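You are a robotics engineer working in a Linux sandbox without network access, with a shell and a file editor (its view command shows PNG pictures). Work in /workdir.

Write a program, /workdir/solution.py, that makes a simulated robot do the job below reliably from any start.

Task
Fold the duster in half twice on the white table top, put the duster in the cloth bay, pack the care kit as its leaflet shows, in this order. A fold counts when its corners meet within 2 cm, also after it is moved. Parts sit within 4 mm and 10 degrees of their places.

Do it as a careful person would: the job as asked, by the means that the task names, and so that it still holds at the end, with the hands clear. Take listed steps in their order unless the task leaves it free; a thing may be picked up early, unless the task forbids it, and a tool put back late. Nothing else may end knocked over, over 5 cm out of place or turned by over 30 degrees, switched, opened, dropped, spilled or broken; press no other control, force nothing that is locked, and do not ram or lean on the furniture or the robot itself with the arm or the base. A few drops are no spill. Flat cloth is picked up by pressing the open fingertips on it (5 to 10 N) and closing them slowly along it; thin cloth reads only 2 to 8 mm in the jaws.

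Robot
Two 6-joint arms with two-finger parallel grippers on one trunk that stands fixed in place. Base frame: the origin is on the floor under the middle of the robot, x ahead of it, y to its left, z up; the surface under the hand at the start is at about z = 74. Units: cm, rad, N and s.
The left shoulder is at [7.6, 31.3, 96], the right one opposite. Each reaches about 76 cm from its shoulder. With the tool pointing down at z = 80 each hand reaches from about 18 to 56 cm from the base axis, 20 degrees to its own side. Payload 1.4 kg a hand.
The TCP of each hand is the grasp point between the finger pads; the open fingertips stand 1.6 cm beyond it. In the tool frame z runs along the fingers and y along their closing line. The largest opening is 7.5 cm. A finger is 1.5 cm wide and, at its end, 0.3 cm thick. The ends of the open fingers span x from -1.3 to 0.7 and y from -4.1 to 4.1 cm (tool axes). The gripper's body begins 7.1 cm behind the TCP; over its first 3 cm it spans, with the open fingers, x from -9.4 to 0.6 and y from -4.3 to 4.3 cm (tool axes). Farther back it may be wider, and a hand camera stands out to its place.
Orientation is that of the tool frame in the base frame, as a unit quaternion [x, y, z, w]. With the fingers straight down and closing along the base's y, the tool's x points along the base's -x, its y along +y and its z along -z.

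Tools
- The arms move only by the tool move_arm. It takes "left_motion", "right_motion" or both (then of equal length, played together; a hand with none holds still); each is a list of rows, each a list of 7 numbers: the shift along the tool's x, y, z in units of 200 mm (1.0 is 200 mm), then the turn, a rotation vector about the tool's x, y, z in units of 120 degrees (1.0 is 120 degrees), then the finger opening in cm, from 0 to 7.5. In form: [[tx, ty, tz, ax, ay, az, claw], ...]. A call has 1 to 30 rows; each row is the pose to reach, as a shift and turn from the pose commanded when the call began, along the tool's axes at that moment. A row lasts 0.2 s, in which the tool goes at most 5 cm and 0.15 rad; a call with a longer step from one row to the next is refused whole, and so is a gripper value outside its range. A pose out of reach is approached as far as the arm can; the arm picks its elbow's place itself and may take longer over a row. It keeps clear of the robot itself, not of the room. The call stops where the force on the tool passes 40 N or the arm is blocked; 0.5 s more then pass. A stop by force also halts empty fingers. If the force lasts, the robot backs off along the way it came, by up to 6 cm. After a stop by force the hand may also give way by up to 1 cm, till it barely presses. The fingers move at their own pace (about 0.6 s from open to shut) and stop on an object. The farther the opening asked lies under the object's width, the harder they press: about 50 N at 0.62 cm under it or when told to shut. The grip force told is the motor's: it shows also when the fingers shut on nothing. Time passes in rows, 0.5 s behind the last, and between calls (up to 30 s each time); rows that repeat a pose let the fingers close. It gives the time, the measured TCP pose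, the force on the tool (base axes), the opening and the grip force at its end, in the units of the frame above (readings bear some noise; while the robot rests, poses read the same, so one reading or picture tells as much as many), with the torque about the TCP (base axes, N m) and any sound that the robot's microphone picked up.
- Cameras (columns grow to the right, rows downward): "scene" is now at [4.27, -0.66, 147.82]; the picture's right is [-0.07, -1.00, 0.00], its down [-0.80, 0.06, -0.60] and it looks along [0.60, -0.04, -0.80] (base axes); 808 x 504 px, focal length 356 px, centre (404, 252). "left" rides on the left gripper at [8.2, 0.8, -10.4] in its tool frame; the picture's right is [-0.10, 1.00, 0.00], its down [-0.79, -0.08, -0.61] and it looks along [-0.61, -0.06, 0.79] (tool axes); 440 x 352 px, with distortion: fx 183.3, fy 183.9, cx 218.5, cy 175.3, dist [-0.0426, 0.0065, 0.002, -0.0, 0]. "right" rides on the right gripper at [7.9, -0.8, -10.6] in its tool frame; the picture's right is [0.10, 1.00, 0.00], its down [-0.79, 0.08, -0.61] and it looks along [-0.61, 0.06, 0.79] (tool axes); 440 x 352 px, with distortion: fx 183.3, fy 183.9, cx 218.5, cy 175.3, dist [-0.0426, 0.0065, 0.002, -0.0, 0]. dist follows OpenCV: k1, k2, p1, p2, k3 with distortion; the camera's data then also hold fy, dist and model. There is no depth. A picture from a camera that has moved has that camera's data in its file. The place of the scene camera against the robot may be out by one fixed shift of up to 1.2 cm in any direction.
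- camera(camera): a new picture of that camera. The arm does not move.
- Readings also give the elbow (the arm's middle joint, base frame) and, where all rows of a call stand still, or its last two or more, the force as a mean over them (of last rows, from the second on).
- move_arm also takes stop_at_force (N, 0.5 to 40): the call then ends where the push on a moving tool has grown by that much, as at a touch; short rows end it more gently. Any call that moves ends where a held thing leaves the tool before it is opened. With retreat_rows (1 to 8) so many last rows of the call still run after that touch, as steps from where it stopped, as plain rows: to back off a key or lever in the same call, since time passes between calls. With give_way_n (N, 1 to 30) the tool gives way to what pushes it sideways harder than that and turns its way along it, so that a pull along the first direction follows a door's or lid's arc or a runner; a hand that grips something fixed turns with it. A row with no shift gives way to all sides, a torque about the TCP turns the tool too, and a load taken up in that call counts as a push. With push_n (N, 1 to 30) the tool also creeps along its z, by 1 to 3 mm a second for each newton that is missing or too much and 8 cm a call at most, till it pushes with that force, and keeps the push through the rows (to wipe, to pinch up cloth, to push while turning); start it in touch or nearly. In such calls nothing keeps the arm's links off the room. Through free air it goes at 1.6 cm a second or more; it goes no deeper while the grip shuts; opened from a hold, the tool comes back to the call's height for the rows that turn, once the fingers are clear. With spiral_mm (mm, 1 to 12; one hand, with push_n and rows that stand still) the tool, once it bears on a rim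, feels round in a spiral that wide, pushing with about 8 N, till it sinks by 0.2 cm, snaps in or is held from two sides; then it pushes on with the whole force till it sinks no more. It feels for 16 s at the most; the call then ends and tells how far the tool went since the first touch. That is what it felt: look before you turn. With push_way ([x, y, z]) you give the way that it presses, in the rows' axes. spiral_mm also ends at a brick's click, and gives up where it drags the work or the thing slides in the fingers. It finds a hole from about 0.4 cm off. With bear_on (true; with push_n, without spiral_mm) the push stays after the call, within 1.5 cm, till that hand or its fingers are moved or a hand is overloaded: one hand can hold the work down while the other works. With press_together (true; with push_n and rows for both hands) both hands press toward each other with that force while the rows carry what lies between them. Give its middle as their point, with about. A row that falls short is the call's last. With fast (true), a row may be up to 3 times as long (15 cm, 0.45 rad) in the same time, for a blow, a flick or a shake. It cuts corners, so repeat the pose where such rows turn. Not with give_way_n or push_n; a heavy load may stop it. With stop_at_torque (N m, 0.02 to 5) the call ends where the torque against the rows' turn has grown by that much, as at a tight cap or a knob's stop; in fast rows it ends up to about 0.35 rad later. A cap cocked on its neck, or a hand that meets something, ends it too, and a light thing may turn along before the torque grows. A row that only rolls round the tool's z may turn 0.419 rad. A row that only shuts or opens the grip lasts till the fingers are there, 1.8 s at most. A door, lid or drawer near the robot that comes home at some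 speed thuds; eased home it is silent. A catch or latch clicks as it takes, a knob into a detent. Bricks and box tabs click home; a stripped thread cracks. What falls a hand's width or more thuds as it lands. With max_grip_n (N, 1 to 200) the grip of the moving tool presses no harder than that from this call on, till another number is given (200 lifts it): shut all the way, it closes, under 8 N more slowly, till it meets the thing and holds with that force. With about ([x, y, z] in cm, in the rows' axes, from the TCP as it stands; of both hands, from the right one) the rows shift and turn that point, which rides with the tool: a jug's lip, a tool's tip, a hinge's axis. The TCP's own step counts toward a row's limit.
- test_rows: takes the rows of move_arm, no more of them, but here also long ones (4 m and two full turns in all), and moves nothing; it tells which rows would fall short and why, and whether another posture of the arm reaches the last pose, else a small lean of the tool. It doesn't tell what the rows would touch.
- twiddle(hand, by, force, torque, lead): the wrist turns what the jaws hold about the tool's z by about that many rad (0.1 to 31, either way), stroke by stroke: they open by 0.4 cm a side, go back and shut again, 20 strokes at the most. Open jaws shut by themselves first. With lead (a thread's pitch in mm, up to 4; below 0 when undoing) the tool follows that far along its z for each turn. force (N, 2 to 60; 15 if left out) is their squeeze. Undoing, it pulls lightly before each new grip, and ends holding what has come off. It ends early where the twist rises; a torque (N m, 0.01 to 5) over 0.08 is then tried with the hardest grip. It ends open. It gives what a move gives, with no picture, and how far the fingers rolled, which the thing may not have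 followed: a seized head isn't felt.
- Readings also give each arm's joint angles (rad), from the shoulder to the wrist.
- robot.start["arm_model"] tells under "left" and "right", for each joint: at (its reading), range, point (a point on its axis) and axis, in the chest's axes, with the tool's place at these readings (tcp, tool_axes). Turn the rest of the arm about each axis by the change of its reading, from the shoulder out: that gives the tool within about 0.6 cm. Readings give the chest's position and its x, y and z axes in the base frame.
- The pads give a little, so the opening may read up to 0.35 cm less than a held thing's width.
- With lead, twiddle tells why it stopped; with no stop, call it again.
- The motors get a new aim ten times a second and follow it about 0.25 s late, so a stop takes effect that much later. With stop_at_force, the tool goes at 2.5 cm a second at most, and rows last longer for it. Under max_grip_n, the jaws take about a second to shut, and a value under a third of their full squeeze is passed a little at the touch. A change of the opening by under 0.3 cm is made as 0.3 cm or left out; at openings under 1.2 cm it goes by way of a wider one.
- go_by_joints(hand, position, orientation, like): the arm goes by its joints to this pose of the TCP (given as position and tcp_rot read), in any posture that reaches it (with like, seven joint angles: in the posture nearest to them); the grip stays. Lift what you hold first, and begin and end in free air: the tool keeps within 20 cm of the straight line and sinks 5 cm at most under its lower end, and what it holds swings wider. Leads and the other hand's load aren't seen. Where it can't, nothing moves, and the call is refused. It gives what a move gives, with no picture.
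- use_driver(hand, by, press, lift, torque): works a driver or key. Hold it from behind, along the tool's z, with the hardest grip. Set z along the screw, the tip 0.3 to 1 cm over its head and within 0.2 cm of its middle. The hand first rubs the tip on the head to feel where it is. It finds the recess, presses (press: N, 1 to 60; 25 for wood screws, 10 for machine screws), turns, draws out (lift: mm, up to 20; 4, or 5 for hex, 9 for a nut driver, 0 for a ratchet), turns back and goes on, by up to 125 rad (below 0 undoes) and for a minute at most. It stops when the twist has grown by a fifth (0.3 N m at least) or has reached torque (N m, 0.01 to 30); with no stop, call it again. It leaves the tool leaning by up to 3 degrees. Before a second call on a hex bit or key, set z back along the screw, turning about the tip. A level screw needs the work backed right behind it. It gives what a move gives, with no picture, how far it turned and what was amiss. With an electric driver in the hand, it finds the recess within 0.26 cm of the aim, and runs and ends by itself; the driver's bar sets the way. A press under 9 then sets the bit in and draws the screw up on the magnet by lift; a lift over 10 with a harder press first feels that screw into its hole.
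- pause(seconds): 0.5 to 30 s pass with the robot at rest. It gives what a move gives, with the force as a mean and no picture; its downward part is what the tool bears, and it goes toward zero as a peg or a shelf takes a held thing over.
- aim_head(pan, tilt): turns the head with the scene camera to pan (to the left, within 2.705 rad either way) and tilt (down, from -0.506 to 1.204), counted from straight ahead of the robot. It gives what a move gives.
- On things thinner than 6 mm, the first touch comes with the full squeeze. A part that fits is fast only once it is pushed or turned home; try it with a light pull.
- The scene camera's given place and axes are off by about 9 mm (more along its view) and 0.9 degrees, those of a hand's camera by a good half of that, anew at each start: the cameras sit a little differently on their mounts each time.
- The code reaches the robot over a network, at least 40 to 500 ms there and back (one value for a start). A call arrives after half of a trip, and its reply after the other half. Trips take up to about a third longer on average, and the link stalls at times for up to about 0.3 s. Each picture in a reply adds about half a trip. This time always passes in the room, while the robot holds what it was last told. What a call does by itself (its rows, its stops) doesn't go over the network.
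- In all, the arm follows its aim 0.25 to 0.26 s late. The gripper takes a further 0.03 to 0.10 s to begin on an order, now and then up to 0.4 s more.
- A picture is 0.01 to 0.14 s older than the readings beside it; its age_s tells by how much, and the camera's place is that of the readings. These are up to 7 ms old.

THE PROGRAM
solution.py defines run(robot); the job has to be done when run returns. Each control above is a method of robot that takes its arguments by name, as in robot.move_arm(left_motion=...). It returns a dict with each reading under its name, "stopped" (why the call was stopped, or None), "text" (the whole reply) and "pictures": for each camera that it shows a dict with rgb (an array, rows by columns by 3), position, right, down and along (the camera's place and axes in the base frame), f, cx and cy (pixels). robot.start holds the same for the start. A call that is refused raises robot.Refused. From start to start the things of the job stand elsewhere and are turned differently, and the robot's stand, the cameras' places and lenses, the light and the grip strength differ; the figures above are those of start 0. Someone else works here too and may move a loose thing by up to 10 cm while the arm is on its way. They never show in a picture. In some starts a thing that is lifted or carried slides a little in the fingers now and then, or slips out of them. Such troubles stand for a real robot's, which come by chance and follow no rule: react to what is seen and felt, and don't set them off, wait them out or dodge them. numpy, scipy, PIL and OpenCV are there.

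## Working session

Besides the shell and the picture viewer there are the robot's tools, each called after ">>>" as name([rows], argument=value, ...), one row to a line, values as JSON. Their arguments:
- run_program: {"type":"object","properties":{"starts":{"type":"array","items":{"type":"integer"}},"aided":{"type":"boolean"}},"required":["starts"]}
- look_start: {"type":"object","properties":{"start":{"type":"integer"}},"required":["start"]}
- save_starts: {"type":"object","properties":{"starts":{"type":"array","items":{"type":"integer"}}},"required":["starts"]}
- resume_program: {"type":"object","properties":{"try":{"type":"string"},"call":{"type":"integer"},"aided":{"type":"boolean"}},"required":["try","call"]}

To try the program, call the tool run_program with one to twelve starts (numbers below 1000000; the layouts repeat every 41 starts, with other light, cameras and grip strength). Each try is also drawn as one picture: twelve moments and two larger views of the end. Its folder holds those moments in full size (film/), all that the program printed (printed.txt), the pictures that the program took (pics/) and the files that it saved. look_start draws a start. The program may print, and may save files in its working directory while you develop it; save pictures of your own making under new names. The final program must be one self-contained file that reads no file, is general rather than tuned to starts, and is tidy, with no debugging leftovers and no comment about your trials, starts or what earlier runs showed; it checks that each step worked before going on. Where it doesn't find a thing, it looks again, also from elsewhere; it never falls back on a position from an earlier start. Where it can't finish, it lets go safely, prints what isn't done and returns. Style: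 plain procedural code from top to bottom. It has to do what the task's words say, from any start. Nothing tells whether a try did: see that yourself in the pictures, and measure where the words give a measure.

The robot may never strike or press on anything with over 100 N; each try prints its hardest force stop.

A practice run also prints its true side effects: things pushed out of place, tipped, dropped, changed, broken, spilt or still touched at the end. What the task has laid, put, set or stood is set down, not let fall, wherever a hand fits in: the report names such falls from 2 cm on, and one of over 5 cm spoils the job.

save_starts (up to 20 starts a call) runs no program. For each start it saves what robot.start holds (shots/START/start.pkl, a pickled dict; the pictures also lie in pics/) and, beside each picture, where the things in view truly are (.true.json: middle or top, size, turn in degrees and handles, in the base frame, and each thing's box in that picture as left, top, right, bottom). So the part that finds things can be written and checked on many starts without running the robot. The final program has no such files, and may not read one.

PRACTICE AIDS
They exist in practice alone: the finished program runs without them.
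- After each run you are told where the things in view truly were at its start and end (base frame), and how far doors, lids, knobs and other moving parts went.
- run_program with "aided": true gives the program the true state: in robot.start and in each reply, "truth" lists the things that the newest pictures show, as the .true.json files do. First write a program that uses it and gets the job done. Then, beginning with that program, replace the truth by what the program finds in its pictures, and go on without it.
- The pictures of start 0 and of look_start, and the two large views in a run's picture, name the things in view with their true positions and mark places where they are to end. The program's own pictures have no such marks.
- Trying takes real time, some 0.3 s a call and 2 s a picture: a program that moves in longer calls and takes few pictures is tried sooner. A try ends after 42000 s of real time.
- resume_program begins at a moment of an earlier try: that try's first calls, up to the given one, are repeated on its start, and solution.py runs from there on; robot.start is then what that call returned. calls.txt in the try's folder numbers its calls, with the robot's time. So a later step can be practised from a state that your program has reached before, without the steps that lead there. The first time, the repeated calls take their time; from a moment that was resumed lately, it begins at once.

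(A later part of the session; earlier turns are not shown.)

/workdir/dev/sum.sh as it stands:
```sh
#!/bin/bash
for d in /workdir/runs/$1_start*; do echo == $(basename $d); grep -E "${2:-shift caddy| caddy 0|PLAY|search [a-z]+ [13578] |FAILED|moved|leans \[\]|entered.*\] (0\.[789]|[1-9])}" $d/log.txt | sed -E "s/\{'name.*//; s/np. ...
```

>>> run_program(starts=[0,1,2,3,4,5,6,7,8,9], aided=true)

```text
start 0: the program ran to its end; ended at 1167 s after 567 calls; force stops 0; side effects: none; picture: runs/042_start0/film.png
truly, at the start (base frame, cm): duster middle [44.5, -1.4, 76.1], its own corners [[39.5, -3.5, 74.1], [48.4, -9.6, 74.1], [40.3, -5.3, 78.1], [39.2, 10.0, 74.1]], 23% lying open; white table top top [56.0, -2.0, 74.0], turned -90.0 degrees; cloth bay top [49.5, -34.5, 74.4], turned -90.0 degrees; worktop oil bottle middle [46.2, 33.6, 79.6], turned 90.0 degrees; green beeswax tin middle [58.2, 34.9, 76.3], turned -35.0 degrees; touch up pot middle [26.5, 37.8, 76.9], turned 155.0 degrees; cork block middle [39.4, 33.2, 77.7], turned 136.0 degrees; brown filler stick middle [29.1, 11.7, 77.0], turned -33.0 degrees; white filler stick middle [59.6, 14.7, 77.0], turned 73.0 degrees; black filler stick middle [40.8, 16.8, 77.0], turned -26.0 degrees; yellow filler stick middle [50.0, 24.0, 77.0], turned 122.0 degrees; care kit caddy middle [43.1, -34.5, 75.7], turned -90.0 degrees; folded shorts middle [41.0, 78.8, 76.4], turned -89.0 degrees; folded shorts middle [40.4, 78.0, 74.8], turned -91.0 degrees
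truly, at the end (base frame, cm): duster middle [46.1, 5.2, 75.1], its own corners [[47.8, -3.9, 74.1], [39.1, -7.5, 75.4], [34.9, 3.9, 74.4], [57.5, 16.1, 77.1]], 36% lying open; white table top top [56.0, -2.0, 74.0], turned -90.0 degrees; cloth bay top [49.5, -34.5, 74.4], turned -90.0 degrees; worktop oil bottle middle [46.2, 33.6, 79.6], turned 90.0 degrees; green beeswax tin middle [58.2, 34.9, 76.3], turned -35.0 degrees; touch up pot middle [26.5, 37.8, 76.9], turned 155.0 degrees; cork block middle [39.4, 33.2, 77.7], turned 136.0 degrees; brown filler stick middle [34.1, 42.3, 77.0], turned 25.0 degrees; white filler stick middle [35.9, 50.4, 77.0], turned 125.0 degrees; black filler stick middle [42.0, 44.3, 77.0], turned 23.0 degrees; yellow filler stick middle [27.8, 48.4, 77.0], turned 131.0 degrees; care kit caddy middle [43.1, -34.5, 75.7], turned -90.0 degrees; folded shorts middle [41.0, 78.8, 76.4], turned -89.0 degrees; folded shorts middle [40.4, 78.0, 74.8], turned -91.0 degrees

start 1: the program ran to its end; ended at 430 s after 272 calls; force stops 0; side effects: none; picture: runs/042_start1/film.png
truly, at the start (base frame, cm): duster middle [46.8, -9.9, 76.3], its own corners [[42.0, -10.0, 74.1], [47.0, -18.9, 74.1], [41.4, -12.8, 78.1], [45.3, 1.7, 74.1]], 20% lying open; white table top top [56.0, -7.0, 74.0], turned -90.0 degrees; cloth bay top [49.5, -39.5, 74.4], turned -90.0 degrees; worktop oil bottle middle [41.2, 33.7, 79.6], turned 100.0 degrees; green beeswax tin middle [39.8, 13.2, 76.3], turned 169.0 degrees; touch up pot middle [34.1, 33.1, 76.9], turned 22.0 degrees; cork block middle [67.2, 37.2, 77.7], turned -61.0 degrees; brown filler stick middle [35.2, 22.5, 77.0], turned 163.0 degrees; white filler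 stick middle [25.9, 11.2, 77.0], turned 16.0 degrees; black filler stick middle [52.5, 30.4, 77.0], turned 38.0 degrees; yellow filler stick middle [59.9, 8.6, 77.0], turned -160.0 degrees; care kit caddy middle [43.1, -39.5, 75.7], turned -90.0 degrees
truly, at the end (base frame, cm): duster middle [34.3, 4.1, 74.8], its own corners [[26.0, 8.6, 74.2], [30.8, 11.8, 74.1], [33.3, 10.1, 74.2], [27.8, 8.3, 74.2]], 27% lying open; white table top top [56.0, -7.0, 74.0], turned -90.0 degrees; cloth bay top [49.5, -39.5, 74.4], turned -90.0 degrees; worktop oil bottle middle [41.2, 33.7, 79.6], turned 100.0 degrees; green beeswax tin middle [39.5, 44.1, 76.3], turned -143.0 degrees; touch up pot middle [34.1, 33.1, 76.9], turned 22.0 degrees; cork block middle [67.2, 37.2, 77.7], turned -61.0 degrees; brown filler stick middle [35.2, 22.5, 77.0], turned 163.0 degrees; white filler stick middle [29.9, 40.1, 77.0], turned 112.0 degrees; black filler stick middle [52.5, 30.4, 77.0], turned 38.0 degrees; yellow filler stick middle [27.2, 24.6, 77.0], turned 121.0 degrees; care kit caddy middle [43.1, -39.5, 75.7], turned -90.0 degrees; folded shorts middle [41.0, 73.8, 76.4], turned -89.0 degrees; folded shorts middle [40.4, 72.9, 74.8], turned -91.0 degrees

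start 2: the program ran to its end; ended at 327 s after 212 calls; force stops 0; side effects: none; picture: runs/042_start2/film.png
truly, at the start (base frame, cm): duster middle [44.5, -6.2, 76.3], its own corners [[39.2, -7.3, 74.1], [45.0, -16.7, 75.5], [38.6, -6.6, 78.0], [44.6, 5.8, 74.6]], 22% lying open; white table top top [61.0, -7.0, 74.0], turned -90.0 degrees; cloth bay top [54.5, -39.5, 74.4], turned -90.0 degrees; worktop oil bottle middle [54.6, 32.1, 79.6], turned -110.0 degrees; green beeswax tin middle [65.1, 9.5, 76.3], turned -67.0 degrees; touch up pot middle [45.0, 12.3, 76.9], turned 78.0 degrees; cork block middle [34.2, 31.3, 77.7], turned -7.0 degrees; brown filler stick middle [34.9, 21.3, 77.0], turned -69.0 degrees; white filler stick middle [70.2, 33.0, 77.0], turned -44.0 degrees; black filler stick middle [35.5, 37.4, 77.0], turned -117.0 degrees; yellow filler stick middle [71.4, 21.4, 77.0], turned -151.0 degrees; care kit caddy middle [48.1, -39.5, 75.7], turned -90.0 degrees; folded shorts middle [46.0, 73.8, 76.4], turned -89.0 degrees; folded shorts middle [45.4, 72.9, 74.8], turned -91.0 degrees
truly, at the end (base frame, cm): duster middle [55.1, -15.8, 75.8], its own corners [[46.2, -12.6, 74.1], [55.3, -27.8, 77.4], [54.7, -9.2, 76.7], [56.7, 0.7, 74.2]], 31% lying open; white table top top [61.0, -7.0, 74.0], turned -90.0 degrees; cloth bay top [54.5, -39.5, 74.4], turned -90.0 degrees; worktop oil bottle middle [54.6, 32.1, 79.6], turned -110.0 degrees; green beeswax tin middle [44.1, 23.0, 76.3], turned -58.0 degrees; touch up pot middle [45.0, 34.8, 76.9], turned 109.0 degrees; cork block middle [34.2, 31.3, 77.7], turned -7.0 degrees; brown filler stick middle [34.9, 21.3, 77.0], turned -69.0 degrees; white filler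 stick middle [70.2, 33.0, 77.0], turned -44.0 degrees; black filler stick middle [35.5, 37.4, 77.0], turned -117.0 degrees; yellow filler stick middle [71.4, 21.4, 77.0], turned -151.0 degrees; care kit caddy middle [48.1, -39.5, 75.7], turned -90.0 degrees; folded shorts middle [46.0, 73.8, 76.4], turned -89.0 degrees; folded shorts middle [45.4, 72.9, 74.8], turned -91.0 degrees

start 3: the program ran to its end; ended at 984 s after 558 calls; force stops 0; side effects: none; picture: runs/042_start3/film.png
truly, at the start (base frame, cm): duster middle [41.4, -12.6, 76.3], its own corners [[35.3, -12.5, 74.1], [38.0, -22.5, 74.1], [36.0, -12.8, 78.3], [43.4, -1.0, 74.1]], 23% lying open; white table top top [51.0, -12.0, 74.0], turned -90.0 degrees; cloth bay top [44.5, -44.5, 74.4], turned -90.0 degrees; worktop oil bottle middle [43.5, 22.1, 79.6], turned 58.0 degrees; green beeswax tin middle [58.4, 14.6, 76.3], turned -46.0 degrees; touch up pot middle [21.3, 33.6, 76.9], turned 46.0 degrees; cork block middle [27.5, 25.6, 77.7], turned -114.0 degrees; brown filler stick middle [71.5, 26.5, 77.0], turned 82.0 degrees; white filler stick middle [46.7, 13.8, 77.0], turned -99.0 degrees; black filler stick middle [62.8, 26.2, 77.0], turned 148.0 degrees; yellow filler stick middle [29.0, 3.0, 77.0], turned -102.0 degrees; folded shorts middle [36.0, 68.8, 76.4], turned -89.0 degrees; folded shorts middle [35.4, 67.9, 74.8], turned -91.0 degrees; care kit caddy middle [38.1, -44.5, 75.7], turned -90.0 degrees
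truly, at the end (base frame, cm): duster middle [47.9, -8.7, 74.8], its own corners [[32.8, -21.7, 74.7], [43.3, 2.8, 74.1], [51.1, 6.4, 74.1], [50.1, -18.7, 75.9]], 55% lying open; white table top top [51.0, -12.0, 74.0], turned -90.0 degrees; cloth bay top [44.5, -44.5, 74.4], turned -90.0 degrees; worktop oil bottle middle [34.7, 34.2, 79.6], turned 78.0 degrees; green beeswax tin middle [45.9, 28.1, 76.3], turned -32.0 degrees; touch up pot middle [21.3, 33.6, 76.9], turned 46.0 degrees; cork block middle [27.5, 25.6, 77.7], turned -114.0 degrees; brown filler stick middle [71.5, 26.5, 77.0], turned 82.0 degrees; white filler stick middle [26.8, 40.3, 77.0], turned -63.0 degrees; black filler stick middle [62.8, 26.2, 77.0], turned 148.0 degrees; yellow filler stick middle [36.8, 24.1, 77.0], turned -100.0 degrees; care kit caddy middle [38.1, -44.5, 75.7], turned -90.0 degrees; folded shorts middle [36.0, 68.8, 76.4], turned -89.0 degrees; folded shorts middle [35.4, 67.9, 74.8], turned -91.0 degrees

start 4: the program ran to its end; ended at 277 s after 229 calls; force stops 0; side effects: none; picture: runs/042_start4/film.png
truly, at the start (base frame, cm): duster middle [40.5, -19.1, 76.1], its own corners [[37.0, -22.6, 74.1], [45.7, -28.6, 74.9], [37.5, -24.2, 78.6], [35.1, -7.2, 74.1]], 21% lying open; white table top top [51.0, -17.0, 74.0], turned -90.0 degrees; cloth bay top [44.5, -49.5, 74.4], turned -90.0 degrees; worktop oil bottle middle [32.6, -2.7, 79.6], turned 57.0 degrees; green beeswax tin middle [22.9, -3.2, 76.3], turned 127.0 degrees; touch up pot middle [28.3, 30.3, 76.9], turned 30.0 degrees; cork block middle [47.9, 3.0, 77.7], turned -7.0 degrees; brown filler stick middle [61.2, 21.8, 77.0], turned 145.0 degrees; white filler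 stick middle [22.6, 9.9, 77.0], turned 152.0 degrees; black filler stick middle [50.2, 10.1, 77.0], turned 86.0 degrees; yellow filler stick middle [38.6, 20.3, 77.0], turned -48.0 degrees; folded shorts middle [36.0, 63.8, 76.4], turned -89.0 degrees; folded shorts middle [35.4, 62.9, 74.8], turned -91.0 degrees; care kit caddy middle [38.1, -49.5, 75.7], turned -90.0 degrees; level middle [56.5, 70.0, 75.8], turned -84.0 degrees
truly, at the end (base frame, cm): duster middle [40.5, -19.1, 76.1], its own corners [[37.0, -22.6, 74.1], [45.7, -28.6, 74.9], [37.6, -24.3, 78.7], [35.1, -7.1, 74.1]], 21% lying open; white table top top [51.0, -17.0, 74.0], turned -90.0 degrees; cloth bay top [44.5, -49.5, 74.4], turned -90.0 degrees; worktop oil bottle middle [36.8, 35.2, 79.6], turned 119.0 degrees; green beeswax tin middle [46.8, 29.2, 76.3], turned 171.0 degrees; touch up pot middle [28.3, 30.3, 76.9], turned 30.0 degrees; cork block middle [56.3, 35.1, 77.7], turned 6.0 degrees; brown filler stick middle [61.2, 21.8, 77.0], turned 145.0 degrees; white filler stick middle [37.1, 27.2, 77.0], turned 175.0 degrees; black filler stick middle [28.8, 21.6, 77.0], turned 69.0 degrees; yellow filler stick middle [38.6, 20.3, 77.0], turned -48.0 degrees; care kit caddy middle [38.1, -49.5, 75.7], turned -90.0 degrees; folded shorts middle [36.0, 63.8, 76.4], turned -89.0 degrees; folded shorts middle [35.4, 62.9, 74.8], turned -91.0 degrees

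start 5: the program ran to its end; ended at 419 s after 251 calls; force stops 0; side effects: none; picture: runs/042_start5/film.png
truly, at the start (base frame, cm): duster middle [45.0, -14.4, 76.0], its own corners [[39.8, -17.1, 74.1], [48.6, -24.8, 74.1], [41.0, -18.5, 78.3], [42.2, -1.1, 74.1]], 21% lying open; white table top top [56.0, -12.0, 74.0], turned -90.0 degrees; cloth bay top [49.5, -44.5, 74.4], turned -90.0 degrees; worktop oil bottle middle [34.1, 28.6, 79.6], turned 174.0 degrees; green beeswax tin middle [67.2, 16.9, 76.3], turned 47.0 degrees; touch up pot middle [44.4, 13.7, 76.9], turned -108.0 degrees; cork block middle [65.6, 33.7, 77.7], turned 153.0 degrees; brown filler stick middle [40.1, 34.7, 77.0], turned 42.0 degrees; white filler stick middle [31.9, 22.8, 77.0], turned -10.0 degrees; black filler stick middle [41.8, 21.8, 77.0], turned 137.0 degrees; yellow filler stick middle [38.3, 16.8, 77.0], turned 135.0 degrees; folded shorts middle [41.0, 68.8, 76.4], turned -89.0 degrees; folded shorts middle [40.4, 67.9, 74.8], turned -91.0 degrees; care kit caddy middle [43.1, -44.5, 75.7], turned -90.0 degrees
truly, at the end (base frame, cm): duster middle [49.1, -42.9, 74.9], its own corners [[43.5, -39.0, 75.5], [44.0, -35.2, 75.0], [43.0, -35.4, 74.7], [43.2, -35.3, 75.6]], 26% lying open; white table top top [56.0, -12.0, 74.0], turned -90.0 degrees; cloth bay top [49.5, -44.5, 74.4], turned -90.0 degrees; worktop oil bottle middle [34.1, 28.6, 79.6], turned 174.0 degrees; green beeswax tin middle [67.2, 16.9, 76.3], turned 47.0 degrees; touch up pot middle [47.5, 28.4, 76.9], turned -87.0 degrees; cork block middle [65.6, 33.7, 77.7], turned 153.0 degrees; brown filler stick middle [40.1, 34.7, 77.0], turned 42.0 degrees; white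 filler stick middle [31.9, 22.8, 77.0], turned -10.0 degrees; black filler stick middle [41.8, 21.8, 77.0], turned 137.0 degrees; yellow filler stick middle [29.6, 36.5, 77.0], turned -165.0 degrees; care kit caddy middle [43.1, -44.5, 75.7], turned -90.0 degrees; folded shorts middle [41.0, 68.8, 76.4], turned -89.0 degrees; folded shorts middle [40.4, 67.9, 74.8], turned -91.0 degrees

start 6: the program ran to its end; ended at 1039 s after 526 calls; force stops 0; side effects: none; picture: runs/042_start6/film.png
truly, at the start (base frame, cm): duster middle [36.2, -2.5, 76.1], its own corners [[32.0, -5.7, 74.1], [41.3, -10.2, 74.1], [33.0, -6.4, 75.9], [27.2, 6.9, 74.1]], 21% lying open; white table top top [51.0, -2.0, 74.0], turned -90.0 degrees; cloth bay top [44.5, -34.5, 74.4], turned -90.0 degrees; worktop oil bottle middle [48.4, 45.8, 79.6], turned 71.0 degrees; green beeswax tin middle [41.7, 27.5, 76.3], turned -25.0 degrees; touch up pot middle [54.2, 21.0, 76.9], turned -137.0 degrees; cork block middle [34.0, 44.9, 77.7], turned 142.0 degrees; brown filler stick middle [37.4, 35.9, 77.0], turned 140.0 degrees; white filler stick middle [55.0, 37.2, 77.0], turned -130.0 degrees; black filler stick middle [25.4, 14.3, 77.0], turned 154.0 degrees; yellow filler stick middle [33.2, 14.3, 77.0], turned 72.0 degrees; care kit caddy middle [38.1, -34.5, 75.7], turned -90.0 degrees
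truly, at the end (base frame, cm): duster middle [48.0, -7.6, 75.4], its own corners [[47.0, -22.0, 75.9], [41.5, -10.8, 74.1], [36.3, 6.7, 74.1], [42.6, -7.4, 74.1]], 30% lying open; white table top top [51.0, -2.0, 74.0], turned -90.0 degrees; cloth bay top [44.5, -34.5, 74.4], turned -90.0 degrees; worktop oil bottle middle [48.4, 45.8, 79.6], turned 71.0 degrees; green beeswax tin middle [41.7, 27.5, 76.3], turned -25.0 degrees; touch up pot middle [40.6, 50.6, 76.9], turned -96.0 degrees; cork block middle [34.0, 44.9, 77.7], turned 142.0 degrees; brown filler stick middle [37.4, 35.9, 77.0], turned 140.0 degrees; white filler stick middle [55.0, 37.2, 77.0], turned -130.0 degrees; black filler stick middle [28.7, 36.7, 77.0], turned -162.0 degrees; yellow filler stick middle [30.9, 28.7, 77.0], turned 89.0 degrees; care kit caddy middle [38.1, -34.5, 75.7], turned -90.0 degrees; folded shorts middle [36.0, 78.8, 76.4], turned -89.0 degrees; folded shorts middle [35.4, 77.9, 74.8], turned -91.0 degrees

start 7: the program ran to its end; ended at 213 s after 209 calls; force stops 0; side effects: none; picture: runs/042_start7/film.png
truly, at the start (base frame, cm): duster middle [38.2, -7.2, 76.0], its own corners [[35.4, -12.6, 74.1], [43.7, -16.1, 74.1], [33.9, -11.5, 77.5], [33.6, 4.1, 74.1]], 21% lying open; white table top top [46.0, -7.0, 74.0], turned -90.0 degrees; cloth bay top [39.5, -39.5, 74.4], turned -90.0 degrees; worktop oil bottle middle [22.2, 23.3, 79.6], turned 63.0 degrees; green beeswax tin middle [23.9, 35.4, 76.3], turned 66.0 degrees; touch up pot middle [40.4, 30.3, 76.9], turned -177.0 degrees; cork block middle [49.1, 24.3, 77.7], turned 154.0 degrees; brown filler stick middle [41.5, 24.4, 77.0], turned 149.0 degrees; white filler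 stick middle [53.2, 8.3, 77.0], turned -5.0 degrees; black filler stick middle [36.1, 15.5, 77.0], turned 90.0 degrees; yellow filler stick middle [22.9, 12.4, 77.0], turned -117.0 degrees; care kit caddy middle [33.1, -39.5, 75.7], turned -90.0 degrees; care kit leaflet middle [66.0, -35.8, 87.3], turned -98.0 degrees
truly, at the end (base frame, cm): duster middle [38.2, -7.2, 76.0], its own corners [[35.4, -12.6, 74.1], [43.7, -16.1, 74.1], [33.9, -11.5, 77.5], [33.6, 4.1, 74.1]], 21% lying open; white table top top [46.0, -7.0, 74.0], turned -90.0 degrees; cloth bay top [39.5, -39.5, 74.4], turned -90.0 degrees; worktop oil bottle middle [35.8, 39.6, 79.6], turned 127.0 degrees; green beeswax tin middle [23.9, 35.4, 76.3], turned 66.0 degrees; touch up pot middle [40.4, 30.3, 76.9], turned -177.0 degrees; cork block middle [49.1, 24.3, 77.7], turned 154.0 degrees; brown filler stick middle [41.5, 24.4, 77.0], turned 149.0 degrees; white filler stick middle [53.2, 8.3, 77.0], turned -5.0 degrees; black filler stick middle [24.2, 40.2, 74.9], turned -148.0 degrees; yellow filler stick middle [32.0, 27.8, 77.0], turned -94.0 degrees; care kit caddy middle [33.1, -39.5, 75.7], turned -90.0 degrees; folded shorts middle [31.0, 73.8, 76.4], turned -89.0 degrees; folded shorts middle [30.4, 72.9, 74.8], turned -91.0 degrees

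start 8: the program ran to its end; ended at 882 s after 482 calls; force stops 0; side effects: none; picture: runs/042_start8/film.png
truly, at the start (base frame, cm): duster middle [49.2, -6.9, 76.0], its own corners [[43.6, -7.7, 74.1], [49.0, -16.7, 74.1], [43.5, -7.3, 77.0], [49.8, 6.1, 76.7]], 24% lying open; white table top top [61.0, -12.0, 74.0], turned -90.0 degrees; cloth bay top [54.5, -44.5, 74.4], turned -90.0 degrees; worktop oil bottle middle [38.6, 16.2, 79.6], turned -123.0 degrees; green beeswax tin middle [58.3, 25.1, 76.3], turned 49.0 degrees; touch up pot middle [33.4, 23.2, 76.9], turned -145.0 degrees; cork block middle [40.4, 6.5, 77.7], turned -30.0 degrees; brown filler stick middle [63.8, 35.4, 77.0], turned 155.0 degrees; white filler stick middle [55.9, 15.3, 77.0], turned -65.0 degrees; black filler stick middle [48.6, 5.5, 77.0], turned 94.0 degrees; yellow filler stick middle [29.7, 16.7, 77.0], turned -40.0 degrees; care kit caddy middle [48.1, -44.5, 75.7], turned -90.0 degrees; folded shorts middle [46.0, 68.8, 76.4], turned -89.0 degrees; folded shorts middle [45.4, 67.9, 74.8], turned -91.0 degrees
truly, at the end (base frame, cm): duster middle [55.2, -16.4, 75.6], its own corners [[50.2, -27.1, 74.9], [49.5, -11.2, 74.9], [59.6, -15.2, 74.1], [49.1, -12.7, 76.0]], 20% lying open; white table top top [61.0, -12.0, 74.0], turned -90.0 degrees; cloth bay top [54.5, -44.5, 74.4], turned -90.0 degrees; worktop oil bottle middle [38.3, 32.6, 79.6], turned -96.0 degrees; green beeswax tin middle [58.3, 25.1, 76.3], turned 49.0 degrees; touch up pot middle [33.4, 23.2, 76.9], turned -145.0 degrees; cork block middle [46.7, 24.8, 77.7], turned -7.0 degrees; brown filler stick middle [63.8, 35.4, 77.0], turned 155.0 degrees; white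 filler stick middle [48.5, 35.1, 77.0], turned -83.0 degrees; black filler stick middle [32.7, 41.0, 77.0], turned 112.0 degrees; yellow filler stick middle [42.6, 40.8, 77.0], turned 16.0 degrees; care kit caddy middle [48.1, -44.5, 75.7], turned -90.0 degrees; folded shorts middle [46.0, 68.8, 76.4], turned -89.0 degrees; folded shorts middle [45.4, 67.9, 74.8], turned -91.0 degrees

start 9: the program ran to its end; ended at 1030 s after 515 calls; force stops 0; side effects: none; picture: runs/042_start9/film.png
truly, at the start (base frame, cm): duster middle [46.4, -18.3, 76.2], its own corners [[41.6, -18.1, 74.1], [44.7, -27.9, 74.1], [39.1, -16.8, 77.1], [54.7, -7.0, 74.1]], 21% lying open; white table top top [51.0, -17.0, 74.0], turned -90.0 degrees; cloth bay top [44.5, -49.5, 74.4], turned -90.0 degrees; worktop oil bottle middle [61.0, 15.2, 79.6], turned 125.0 degrees; green beeswax tin middle [61.8, 27.5, 76.3], turned -39.0 degrees; touch up pot middle [48.6, 19.8, 76.9], turned 40.0 degrees; cork block middle [43.2, 5.3, 77.7], turned 29.0 degrees; brown filler stick middle [38.8, 16.2, 77.0], turned -14.0 degrees; white filler stick middle [54.3, 7.5, 77.0], turned 112.0 degrees; black filler stick middle [33.5, 22.1, 77.0], turned -97.0 degrees; yellow filler stick middle [37.0, -0.3, 77.0], turned 32.0 degrees; folded shorts middle [36.0, 63.8, 76.4], turned -89.0 degrees; folded shorts middle [35.4, 62.9, 74.8], turned -91.0 degrees; care kit caddy middle [38.1, -49.5, 75.7], turned -90.0 degrees; level middle [56.5, 70.0, 75.8], turned -84.0 degrees
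truly, at the end (base frame, cm): duster middle [42.4, -8.7, 74.5], its own corners [[25.7, 2.4, 74.1], [48.0, 6.3, 74.8], [48.1, -21.1, 74.1], [33.5, -22.2, 75.9]], 71% lying open; white table top top [51.0, -17.0, 74.0], turned -90.0 degrees; cloth bay top [44.5, -49.5, 74.4], turned -90.0 degrees; worktop oil bottle middle [33.5, 32.9, 79.6], turned 147.0 degrees; green beeswax tin middle [61.8, 27.5, 76.3], turned -39.0 degrees; touch up pot middle [48.6, 19.8, 76.9], turned 40.0 degrees; cork block middle [50.8, 35.0, 77.7], turned 96.0 degrees; brown filler stick middle [26.9, 27.1, 77.0], turned -49.0 degrees; white filler stick middle [40.4, 21.5, 77.0], turned 76.0 degrees; black filler stick middle [33.5, 22.1, 77.0], turned -97.0 degrees; yellow filler stick middle [42.8, 29.4, 77.0], turned 89.0 degrees; care kit caddy middle [38.1, -49.5, 75.7], turned -90.0 degrees; folded shorts middle [36.0, 63.8, 76.4], turned -89.0 degrees; folded shorts middle [35.4, 62.9, 74.8], turned -91.0 degrees
```

```bash
cd /workdir
for s in 0 1 2 3 4 5 6 7 8 9; do echo == $s; grep -E "kite|apex|taut|LOST|FAILED|by corners|insets|laid|FOLD|BAY|rect|PLAY|zone" runs/042_start$s/log.txt | grep -v " top " | cut -c1-150 | sed -e 's/array//g' -e 's/np.float64//g' | head -32; done
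```

```text
== 0
  48.3 zone [25.46 -0.35] [56.46 -1.85]
 157.7 zone left with []
 173.8    PLAY stopped in row 14 (left hand): the held thing left the tool; the commanded pose is now the measured one []
 192.2 kite left False length 27.4 flaw 1.12 gap 0.20 (3, ([-2.4,  0.4])) (1, ([-0.4, -0.8]))
 246.7 kite right True length 24.6 flaw 0.38 gap 0.31 (0, ([-0.6,  1.6])) (2, ([ -3.8, -10.2]))
 285.4 kite left True length 26.7 flaw 1.73 gap 0.20 (3, ([-2.2, -6.3])) (1, ([-0.9, -0.5]))
 322.6 kite right False length 24.2 flaw 0.82 gap 0.20 (1, ([-2.4,  0. ])) (3, ([-7.5,  0.2]))
 349.8    PLAY stopped in row 16 (left hand): the held thing left the tool; the commanded pose is now the measured one []
 353.6 LOST 0.27 2.96
 407.0 kite right False length 33.6 flaw 0.24 gap 0.20 (1, ([-3.5, -0.9])) (3, ([-0.1,  0.1]))
 443.7 kite left True length 31.6 flaw 1.10 gap 0.16 (3, ([-1.2,  1.7])) (1, ([ 0.8, -0.6]))
 482.4 kite right True length 28.5 flaw 0.99 gap 0.27 (1, ([-2.7, -2.1])) (3, ([-4. , -2.6]))
 524.7 kite left True length 27.3 flaw 1.07 gap 0.31 (3, ([-0.7, -0. ])) (1, ([-0. , -0.4]))
 555.3 LOST 3.0 0.31
 602.5 kite left False length 22.4 flaw 0.56 gap 0.35 (3, ([ 0.7, -1.3])) (0, ([-4.5,  1.7]))
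 643.8 kite right True length 20.2 flaw 1.12 gap 1.21 (1, ([-1.5, -1.5])) (3, ([ 0.7, -0.3]))
 682.8 kite left True length 18.4 flaw 9.00 gap 0.23 (2, ([-0. , -2.2])) (1, ([-11.8,   2. ]))
 722.4 kite right False length 18.6 flaw 1.41 gap 0.20 (1, ([-5.2, -2.9])) (0, ([-2.2, -2.6]))
 750.5 LOST 0.2 3.0
 788.0 kite left False length 19.1 flaw 1.50 gap 0.20 (0, ([-1.7,  0.6])) (1, ([-0.5, -0.3]))
 840.2 kite right False length 21.9 flaw 0.71 gap 0.31 (1, ([-3.1, -1.2])) (3, ([-0.8, -0.4]))
 874.4 kite left True length 32.1 flaw 0.95 gap 0.20 (3, ([-2. ,  1.1])) (1, ([-0.2, -0.1]))
 913.5 kite right True length 26.3 flaw 1.73 gap 0.20 (1, ([-2.1,  2.8])) (3, ([-1.6,  0.3]))
 950.4 LOST 0.27 2.96
 999.9 kite right False length 25.9 flaw 1.10 gap 0.43 (1, ([-0. ,  4.2])) (3, ([-0. ,  0.3]))
1025.8    PLAY stopped in row 16 (left hand): the held thing left the tool; the commanded pose is now the measured one []
1039.1 kite left True length 24.7 flaw 0.79 gap 0.27 (2, ([-0.1,  0.6])) (1, ([-6.8,  5.6]))
1070.4    PLAY stopped in row 16 (right hand): the held thing left the tool; the commanded pose is now the measured one []
1085.9 kite right True length 22.4 flaw 0.88 gap 0.23 (1, ([-0.5,  4.4])) (3, ([-1.3,  0.3]))
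1124.0 kite left True length 29.5 flaw 1.24 gap 0.20 (3, ([-1.6,  0.5])) (1, ([-1. ,  0.3]))
1155.0 LOST 3.0 0.23
== 1
  48.8 zone [25.4  -5.14] [56.4  -6.64]
 103.5    PLAY stopped in row 7 (left hand): the held thing left the tool; the commanded pose is now the measured one []
 180.7 zone left with []
 210.3 kite left False length 24.3 flaw 0.34 gap 0.35 (3, ([-0.6,  0.6])) (1, ([-0.1, -0.1]))
 244.7 kite right True length 33.4 flaw 0.71 gap 0.20 (1, ([-1.2,  0.9])) (3, ([0.1, 0.4]))
 258.6    PLAY stopped in row 15 (left hand): the held thing left the tool; the commanded pose is now the measured one []
 278.3 taut at 29.5 0.23 0.15
 285.5 apex length 22.4 flaw 0.56 (2, ([-0.4,  0.2]))
 306.7 taut at 23.3 0.17 0.15
 363.4 insets {'left': (2.398777620107306), 'right': (2.802171956455664)}
 370.9 laid [(([28.97, 12.49]), 0.22, 21.2), (([ 24.24, -16.04]), 0.26, 24.3)]
 380.9 FOLD1 ([[23.5, -14.7, 74.4], [22.9, -15.7, 74.1], [27.4, 13.1, 74.9], [28.1, 11.8, 76.0]], 0.52, 76.0) [1.2, 29.2, 1.8, 26.9, 28.1, 28.1] ('in 
 391.1 rect 29.5 14.8 fill 0.96
 423.2 FOLD2 ([[26.0, 8.6, 74.2], [30.8, 11.8, 74.1], [33.3, 10.1, 74.2], [27.8, 8.3, 74.2]], 0.27, 77.7) [5.8, 3.0, 5.8, 1.8, 7.5, 4.6] ('in frame', 
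 429.4 rect 15.3 16.8 fill 0.84
== 2
  38.0 zone [30.56 -5.72] [61.56 -7.22]
  85.1 zone left with []
 112.9 kite left False length 22.1 flaw 2.01 gap 0.21 (3, ([-3.3,  1.2])) (1, ([-1.6,  5.8]))
 149.4 kite right False length 18.2 flaw 1.07 gap 0.36 (1, ([0.2, 3.2])) (3, ([-0.6, -0.1]))
 180.8 kite left True length 27.8 flaw 1.59 gap 0.21 (3, ([-2.9,  1.1])) (1, ([-2.2, -0.1]))
 223.5 kite right False length 25.5 flaw 1.34 gap 0.21 (1, ([-2.2, -2.8])) (3, ([-0. ,  0.5]))
 249.4 LOST 5.45 3.04
 266.5 LOST 6.24 3.04
 283.9 LOST 6.24 3.04
 301.1 LOST 6.24 3.04
 318.3 LOST 6.24 3.04
== 3
  42.3 zone [25. -7.] [ 51.56 -11.76]
 138.5 zone left with []
 166.0 kite left False length 24.8 flaw 0.42 gap 1.15 (3, ([-6.3,  4. ])) (1, ([-0.2, -0.3]))
 209.6 kite right True length 24.5 flaw 3.15 gap 0.22 (1, ([-1. , -1.5])) (3, ([-0.3, -0. ]))
 249.1 kite left False length 26.7 flaw 0.59 gap 0.18 (0, ([-2.2,  1.1])) (3, ([-3.2,  1.4]))
 273.4    PLAY stopped in row 16 (right hand): the held thing left the tool; the commanded pose is now the measured one []
 286.9 kite right True length 30.6 flaw 1.79 gap 0.18 (3, ([-2.1, -2.5])) (1, ([3.7, 0.3]))
 310.8 LOST 0.18 3.03
 351.1 kite left False length 22.0 flaw 1.04 gap 0.22 (1, ([ 0.3, -0.6])) (3, ([0.5, 0.1]))
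 386.4 kite right True length 24.9 flaw 1.22 gap 0.18 (3, ([0.3, 2.5])) (0, ([ 1. , -0.7]))
 432.4 kite left False length 25.8 flaw 0.69 gap 0.18 (1, ([-4.3,  0.3])) (3, ([-0.7,  0.1]))
 467.4 kite right True length 29.5 flaw 0.84 gap 0.15 (3, ([-3.7, -0.8])) (1, ([ 0.3, -0.1]))
 493.7 LOST 0.18 3.0
 533.1 kite right False length 27.5 flaw 0.23 gap 0.11 (3, ([-0.3, -0.8])) (1, ([-0.2,  0.3]))
 568.0 kite left True length 32.5 flaw 0.82 gap 0.15 (1, ([-2.6,  2. ])) (3, ([-0.7,  0.3]))
 590.6 taut at 32.3 0.15 0.18
 597.7 apex length 24.5 flaw 0.17 (0, ([-0.3, -0.2]))
 617.2 taut at 23.0 0.15 0.18
 657.2 kite right False length 30.1 flaw 0.67 gap 0.18 (3, ([-2.8, -1.4])) (1, ([-5. , -1.5]))
 692.8 kite left True length 24.3 flaw 0.30 gap 0.22 (1, ([-0.4, -2.6])) (3, ([-0.1, -0.6]))
 735.7 kite right True length 33.7 flaw 0.23 gap 0.18 (0, ([-0.3, -0.1])) (2, ([-0.1,  0.2]))
 760.8 taut at 28.5 0.26 0.18
 768.0 apex length 33.4 flaw 1.14 (2, ([4.8, 4.8]))
 784.7    PLAY stopped in row 3 (left hand): the held thing left the tool; the commanded pose is now the measured one []
 804.3 taut at 33.4 0.22 0.18
 835.2    PLAY stopped in row 15 (left hand): the held thing left the tool; the commanded pose is now the measured one []
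 850.1 kite left False length 30.4 flaw 0.56 gap 0.30 (2, ([-4.7,  1.5])) (0, ([-0.6, -0.3]))
 885.2 kite right True length 32.5 flaw 0.67 gap 0.18 (0, ([-2.5, -3.1])) (2, ([-0.5,  0.5]))
 917.5 kite left True length 32.9 flaw 2.35 gap 0.22 (2, ([-1.5,  2.9])) (0, ([-0.7, -0.4]))
 938.9 taut at 28.9 0.22 0.26
 946.5 apex length 22.8 flaw 0.38 (3, ([-0.4, -0.1]))
 968.9 taut at 21.6 0.22 0.18
== 4
  45.7 zone [25. -7.] [ 50.94 -17.04]
 188.8 zone left with []
 198.9 LOST 6.16 7.52
 215.8 LOST 6.16 7.52
 233.0 LOST 6.16 7.52
 250.1 LOST 6.16 7.52
 267.1 LOST 6.16 7.52
== 5
  45.3 zone [25.21 -7.  ] [ 56.21 -11.78]
 100.0 zone left with []
 134.1 kite left False length 28.2 flaw 0.82 gap 0.22 (3, ([-3.8,  1.2])) (1, ([-1.5,  5.5]))
 170.0 kite right True length 25.8 flaw 0.92 gap 0.31 (1, ([2.1, 1.5])) (3, ([-0.6, -0.1]))
 208.7 kite left True length 32.7 flaw 0.74 gap 0.18 (3, ([-1.7,  1.9])) (1, ([1.4, 4.5]))
 237.7 taut at 28.1 0.18 0.2
 245.1 apex length 23.4 flaw 0.15 (2, ([-0.2,  0.2]))
 272.1 taut at 22.9 0.2 0.18
 324.1 insets {'left': (2.5758974756603576), 'right': (2.488116908754785)}
 331.5 laid [(([26.29,  4.94]), 0.55, 22.5), (([ 26.59, -23.49]), 0.53, 22.7)]
 340.8 FOLD1 ([[28.5, 3.7, 74.2], [24.2, -23.2, 74.5], [21.7, -23.5, 74.1], [26.8, 4.7, 74.3]], 0.5, 76.6) [27.2, 2.5, 28.7, 2.0, 28.0, 28.0] ('in fra
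 351.3 rect 29.6 14.7 fill 0.93
 381.3 FOLD2 ([[34.0, 5.6, 76.3], [29.7, 4.4, 74.1], [29.0, 6.8, 74.2], [30.9, 7.0, 74.1]], 0.26, 77.0) [5.0, 2.5, 1.9, 4.1, 5.6, 2.9] ('in frame', [[
 387.2 rect 14.8 15.6 fill 0.92
 414.6 BAY ([[43.5, -39.0, 75.5], [44.0, -35.2, 75.0], [43.0, -35.4, 74.7], [43.2, -35.3, 75.6]], 0.26, 76.9) [3.9, 1.1, 0.9, 3.7, 3.7, 1.0] ('in fram
== 6
  46.7 zone [25.   0.1] [51.41 -1.4 ]
 127.3 zone left with []
 155.2 kite left False length 28.0 flaw 0.36 gap 0.25 (3, ([-0.9,  0.6])) (1, ([-0.1, -0.2]))
 206.7 kite right True length 29.8 flaw 0.93 gap 0.20 (1, ([-3. , -1.3])) (3, ([-1.3, -0.3]))
 247.5 kite left True length 29.5 flaw 1.57 gap 0.20 (3, ([-2.6,  2.1])) (1, ([-0.2, -0.5]))
 273.4    PLAY stopped in row 15 (right hand): the held thing left the tool; the commanded pose is now the measured one []
 287.0 kite right False length 28.5 flaw 0.27 gap 0.23 (1, ([-3.2, -2.7])) (3, ([-0.5,  0.3]))
 328.3 LOST 0.2 3.04
 369.7 kite left False length 25.5 flaw 1.01 gap 0.23 (3, ([-2.9,  2. ])) (1, ([-0.7, -0.3]))
 412.0 kite right True length 22.9 flaw 1.15 gap 0.20 (0, ([-5.6,  4.2])) (3, ([-2.2,  1.6]))
 451.1 kite left True length 19.3 flaw 0.46 gap 0.41 (3, ([-3.8, -1.7])) (1, ([-7.6,  5.5]))
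 489.9 kite right True length 24.8 flaw 1.91 gap 0.25 (0, ([-5.2,  1.8])) (2, ([-0.3,  0.4]))
 521.0 LOST 0.25 3.01
 547.0    PLAY stopped in row 18 (left hand): the held thing left the tool; the commanded pose is now the measured one []
 561.3 kite left False length 27.7 flaw 0.50 gap 0.25 (2, ([-3.4,  1.9])) (0, ([5.6, 1.9]))
 600.5 kite right True length 30.8 flaw 2.67 gap 0.27 (0, ([ 1.7, -1. ])) (2, ([-0.8,  0.4]))
 623.7    PLAY stopped in row 13 (left hand): the held thing left the tool; the commanded pose is now the measured one []
 637.6 kite left False length 29.2 flaw 0.75 gap 0.22 (2, ([-2.2,  1.3])) (0, ([-0.2, -0.7]))
 674.1 kite right True length 23.4 flaw 9.00 gap 0.20 (1, ([1.9, 1.4])) (2, ([-0.2,  0.7]))
 703.9 LOST 0.22 2.95
 754.8 kite left False length 32.1 flaw 0.40 gap 0.41 (2, ([-4.6,  1.2])) (0, ([-0.3, -0. ]))
 791.4 kite right True length 34.1 flaw 9.00 gap 0.20 (0, ([-2.2, -1.8])) (2, ([ 0.9, -0. ]))
 817.3 taut at 30.1 0.22 0.2
 824.5 apex length 22.8 flaw 1.40 (3, ([ 0.7, -1.7]))
 846.5 taut at 22.4 0.23 0.2
 887.9 kite left False length 33.3 flaw 1.80 gap 0.22 (2, ([-1.8,  3.2])) (0, ([-0.1, -0.6]))
 925.5 kite right False length 32.2 flaw 1.76 gap 0.34 (0, ([-1.6, -1.2])) (2, ([-0.3,  0.6]))
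 959.7 kite left False length 31.0 flaw 1.74 gap 0.29 (2, ([-2.7,  2.7])) (0, ([-1.1,  2.7]))
 999.3 kite right False length 27.9 flaw 9.00 gap 0.25 (0, ([-1.3, -1.8])) (2, ([-1.6,  0.4]))
1028.0 LOST 0.31 2.99
== 7
  39.8 zone [25.   -4.85] [46.03 -6.35]
 103.4    PLAY stopped in row 17 (left hand): the held thing left the tool; the commanded pose is now the measured one []
 212.8 FAILED the part 'black' is not to be found
== 8
  37.5 zone [29.64 -7.  ] [ 60.64 -11.67]
 146.8 zone left with []
 174.7 kite left False length 29.0 flaw 1.13 gap 0.20 (3, ([-2.9,  1.3])) (1, ([0.2, 1.7]))
 210.5 kite right True length 30.4 flaw 0.66 gap 0.26 (1, ([-1.6, -1.2])) (3, ([-0.1,  0.4]))
 251.2 kite left True length 32.6 flaw 1.13 gap 0.22 (3, ([-1.7,  2.7])) (1, ([-3.3,  3. ]))
 281.9 taut at 27.1 0.22 0.2
 289.0 apex length 17.0 flaw 0.24 (2, ([-0.3,  0.2]))
 289.0 LOST 0.22 2.97
 339.1    PLAY stopped in row 17 (left hand): the held thing left the tool; the commanded pose is now the measured one []
 356.0 kite left False length 32.5 flaw 0.91 gap 0.20 (3, ([-2. ,  1.8])) (1, ([0.2, 0.1]))
 392.0 kite right True length 32.8 flaw 0.70 gap 0.20 (1, ([-1.6,  2. ])) (3, ([0. , 0.5]))
 421.9 taut at 29.9 0.22 0.2
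 433.4 apex length 16.2 flaw 0.21 (0, ([-0.3,  0.2]))
 433.4 LOST 3.06 0.2
 510.8 kite left False length 34.7 flaw 0.71 gap 0.13 (3, ([-3.1,  4.4])) (1, ([-0.1,  0.2]))
 539.0    PLAY stopped in row 3 (right hand): the held thing left the tool; the commanded pose is now the measured one []
 558.5 kite right True length 29.8 flaw 1.08 gap 0.20 (1, ([-2.3,  0.3])) (3, ([-5.1, -3.7]))
 583.4    PLAY stopped in row 16 (left hand): the held thing left the tool; the commanded pose is now the measured one []
 600.4 kite left True length 26.2 flaw 1.15 gap 0.22 (3, ([-1.7, -0.3])) (1, ([-0.8,  1.4]))
 640.5 kite right True length 27.7 flaw 0.41 gap 0.31 (1, ([-1.3, -0.7])) (3, ([-6.8, -1.3]))
 668.5 LOST 0.26 3.01
 711.3 kite left False length 23.5 flaw 0.61 gap 0.40 (3, ([-2.8, -1.1])) (0, ([-0.1,  0.1]))
 748.2 kite right True length 23.2 flaw 0.46 gap 0.22 (1, ([-1.4, -1.9])) (2, ([-8.8, -6.6]))
 788.1 kite left True length 24.8 flaw 9.00 gap 0.24 (2, ([-6. , -3.8])) (0, ([ 0. , -0.4]))
 830.0 kite right False length 21.0 flaw 1.27 gap 0.24 (0, ([-2.4, -2.6])) (2, ([-6.8, -7.9]))
 838.0 LOST 3.01 2.97
 857.2    PLAY stopped in row 16 (right hand): the held thing left the tool; the commanded pose is now the measured one []
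 872.7 kite right False length 20.4 flaw 0.52 gap 0.22 (0, ([-3.3, -1.2])) (2, ([ 0.8, -8.5]))
 880.8 LOST 3.01 2.95
== 9
  45.2 zone [25. -7.] [ 51.8  -16.77]
 181.4 zone left with []
 210.7    PLAY stopped in row 16 (right hand): the held thing left the tool; the commanded pose is now the measured one []
 226.6 kite right False length 26.6 flaw 0.54 gap 0.16 (3, ([-0.9, -0.7])) (1, ([-0.6,  0.1]))
 278.4 kite left True length 32.7 flaw 0.42 gap 0.29 (1, ([-2. ,  1.2])) (3, ([-0.5,  0.2]))
 306.6 taut at 30.1 0.29 0.2
 313.9 apex length 21.8 flaw 0.18 (2, ([-0.2, -0. ]))
 338.4 taut at 22.3 0.31 0.2
 379.2 kite right False length 34.1 flaw 0.39 gap 0.20 (3, ([-1.7, -1.7])) (1, ([-0.4, -1.8]))
 418.5 kite left True length 33.3 flaw 0.49 gap 0.18 (1, ([-2.5,  1.6])) (3, ([-0.3, -0.3]))
 445.7 taut at 29.3 0.18 0.77
 457.9 apex length 22.7 flaw 0.39 (2, ([-0.3, -0. ]))
 484.3 taut at 21.9 0.2 0.18
 533.4 kite right False length 33.9 flaw 0.82 gap 0.18 (3, ([-0.8, -2.4])) (1, ([-0.2, -0.2]))
 572.7    PLAY stopped in row 16 (left hand): the held thing left the tool; the commanded pose is now the measured one []
 585.7 kite left True length 29.4 flaw 0.72 gap 0.23 (1, ([ 0.2, -0.7])) (3, ([-0.3, -0.2]))
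 624.5 kite right True length 30.2 flaw 0.42 gap 0.20 (3, ([-2. ,  1.4])) (1, ([-0.5,  0.3]))
 663.0 kite left True length 34.3 flaw 0.35 gap 0.22 (1, ([-1.3,  0.4])) (3, ([-0.2, -0.2]))
 686.7 taut at 31.1 0.22 0.2
 693.9 apex length 23.8 flaw 0.18 (0, ([-0.1, -0.1]))
 735.6 taut at 23.4 0.22 0.18
 783.6 kite right False length 33.7 flaw 0.67 gap 0.20 (3, ([-2.3, -2.5])) (1, ([-0.7, -1.9]))
 822.8 kite left True length 31.7 flaw 0.75 gap 0.22 (1, ([-2.6,  2. ])) (3, ([-0.2, -0.4]))
 866.2 kite right True length 35.9 flaw 0.23 gap 0.18 (3, ([-1.9, -2.2])) (1, ([-0. ,  0.2]))
 892.1 taut at 28.4 0.23 0.18
 918.3 apex length 24.2 flaw 0.31 (0, ([-0.3,  0.1]))
 947.9 taut at 22.8 0.18 0.18
 962.9 by corners
1015.3 taut at 23.4 0.2 0.2
```

```bash
cd /workdir; python3 dev/tops.py 042 '_T' 140 0,3,9,8,6
```

```text
(no output)
```

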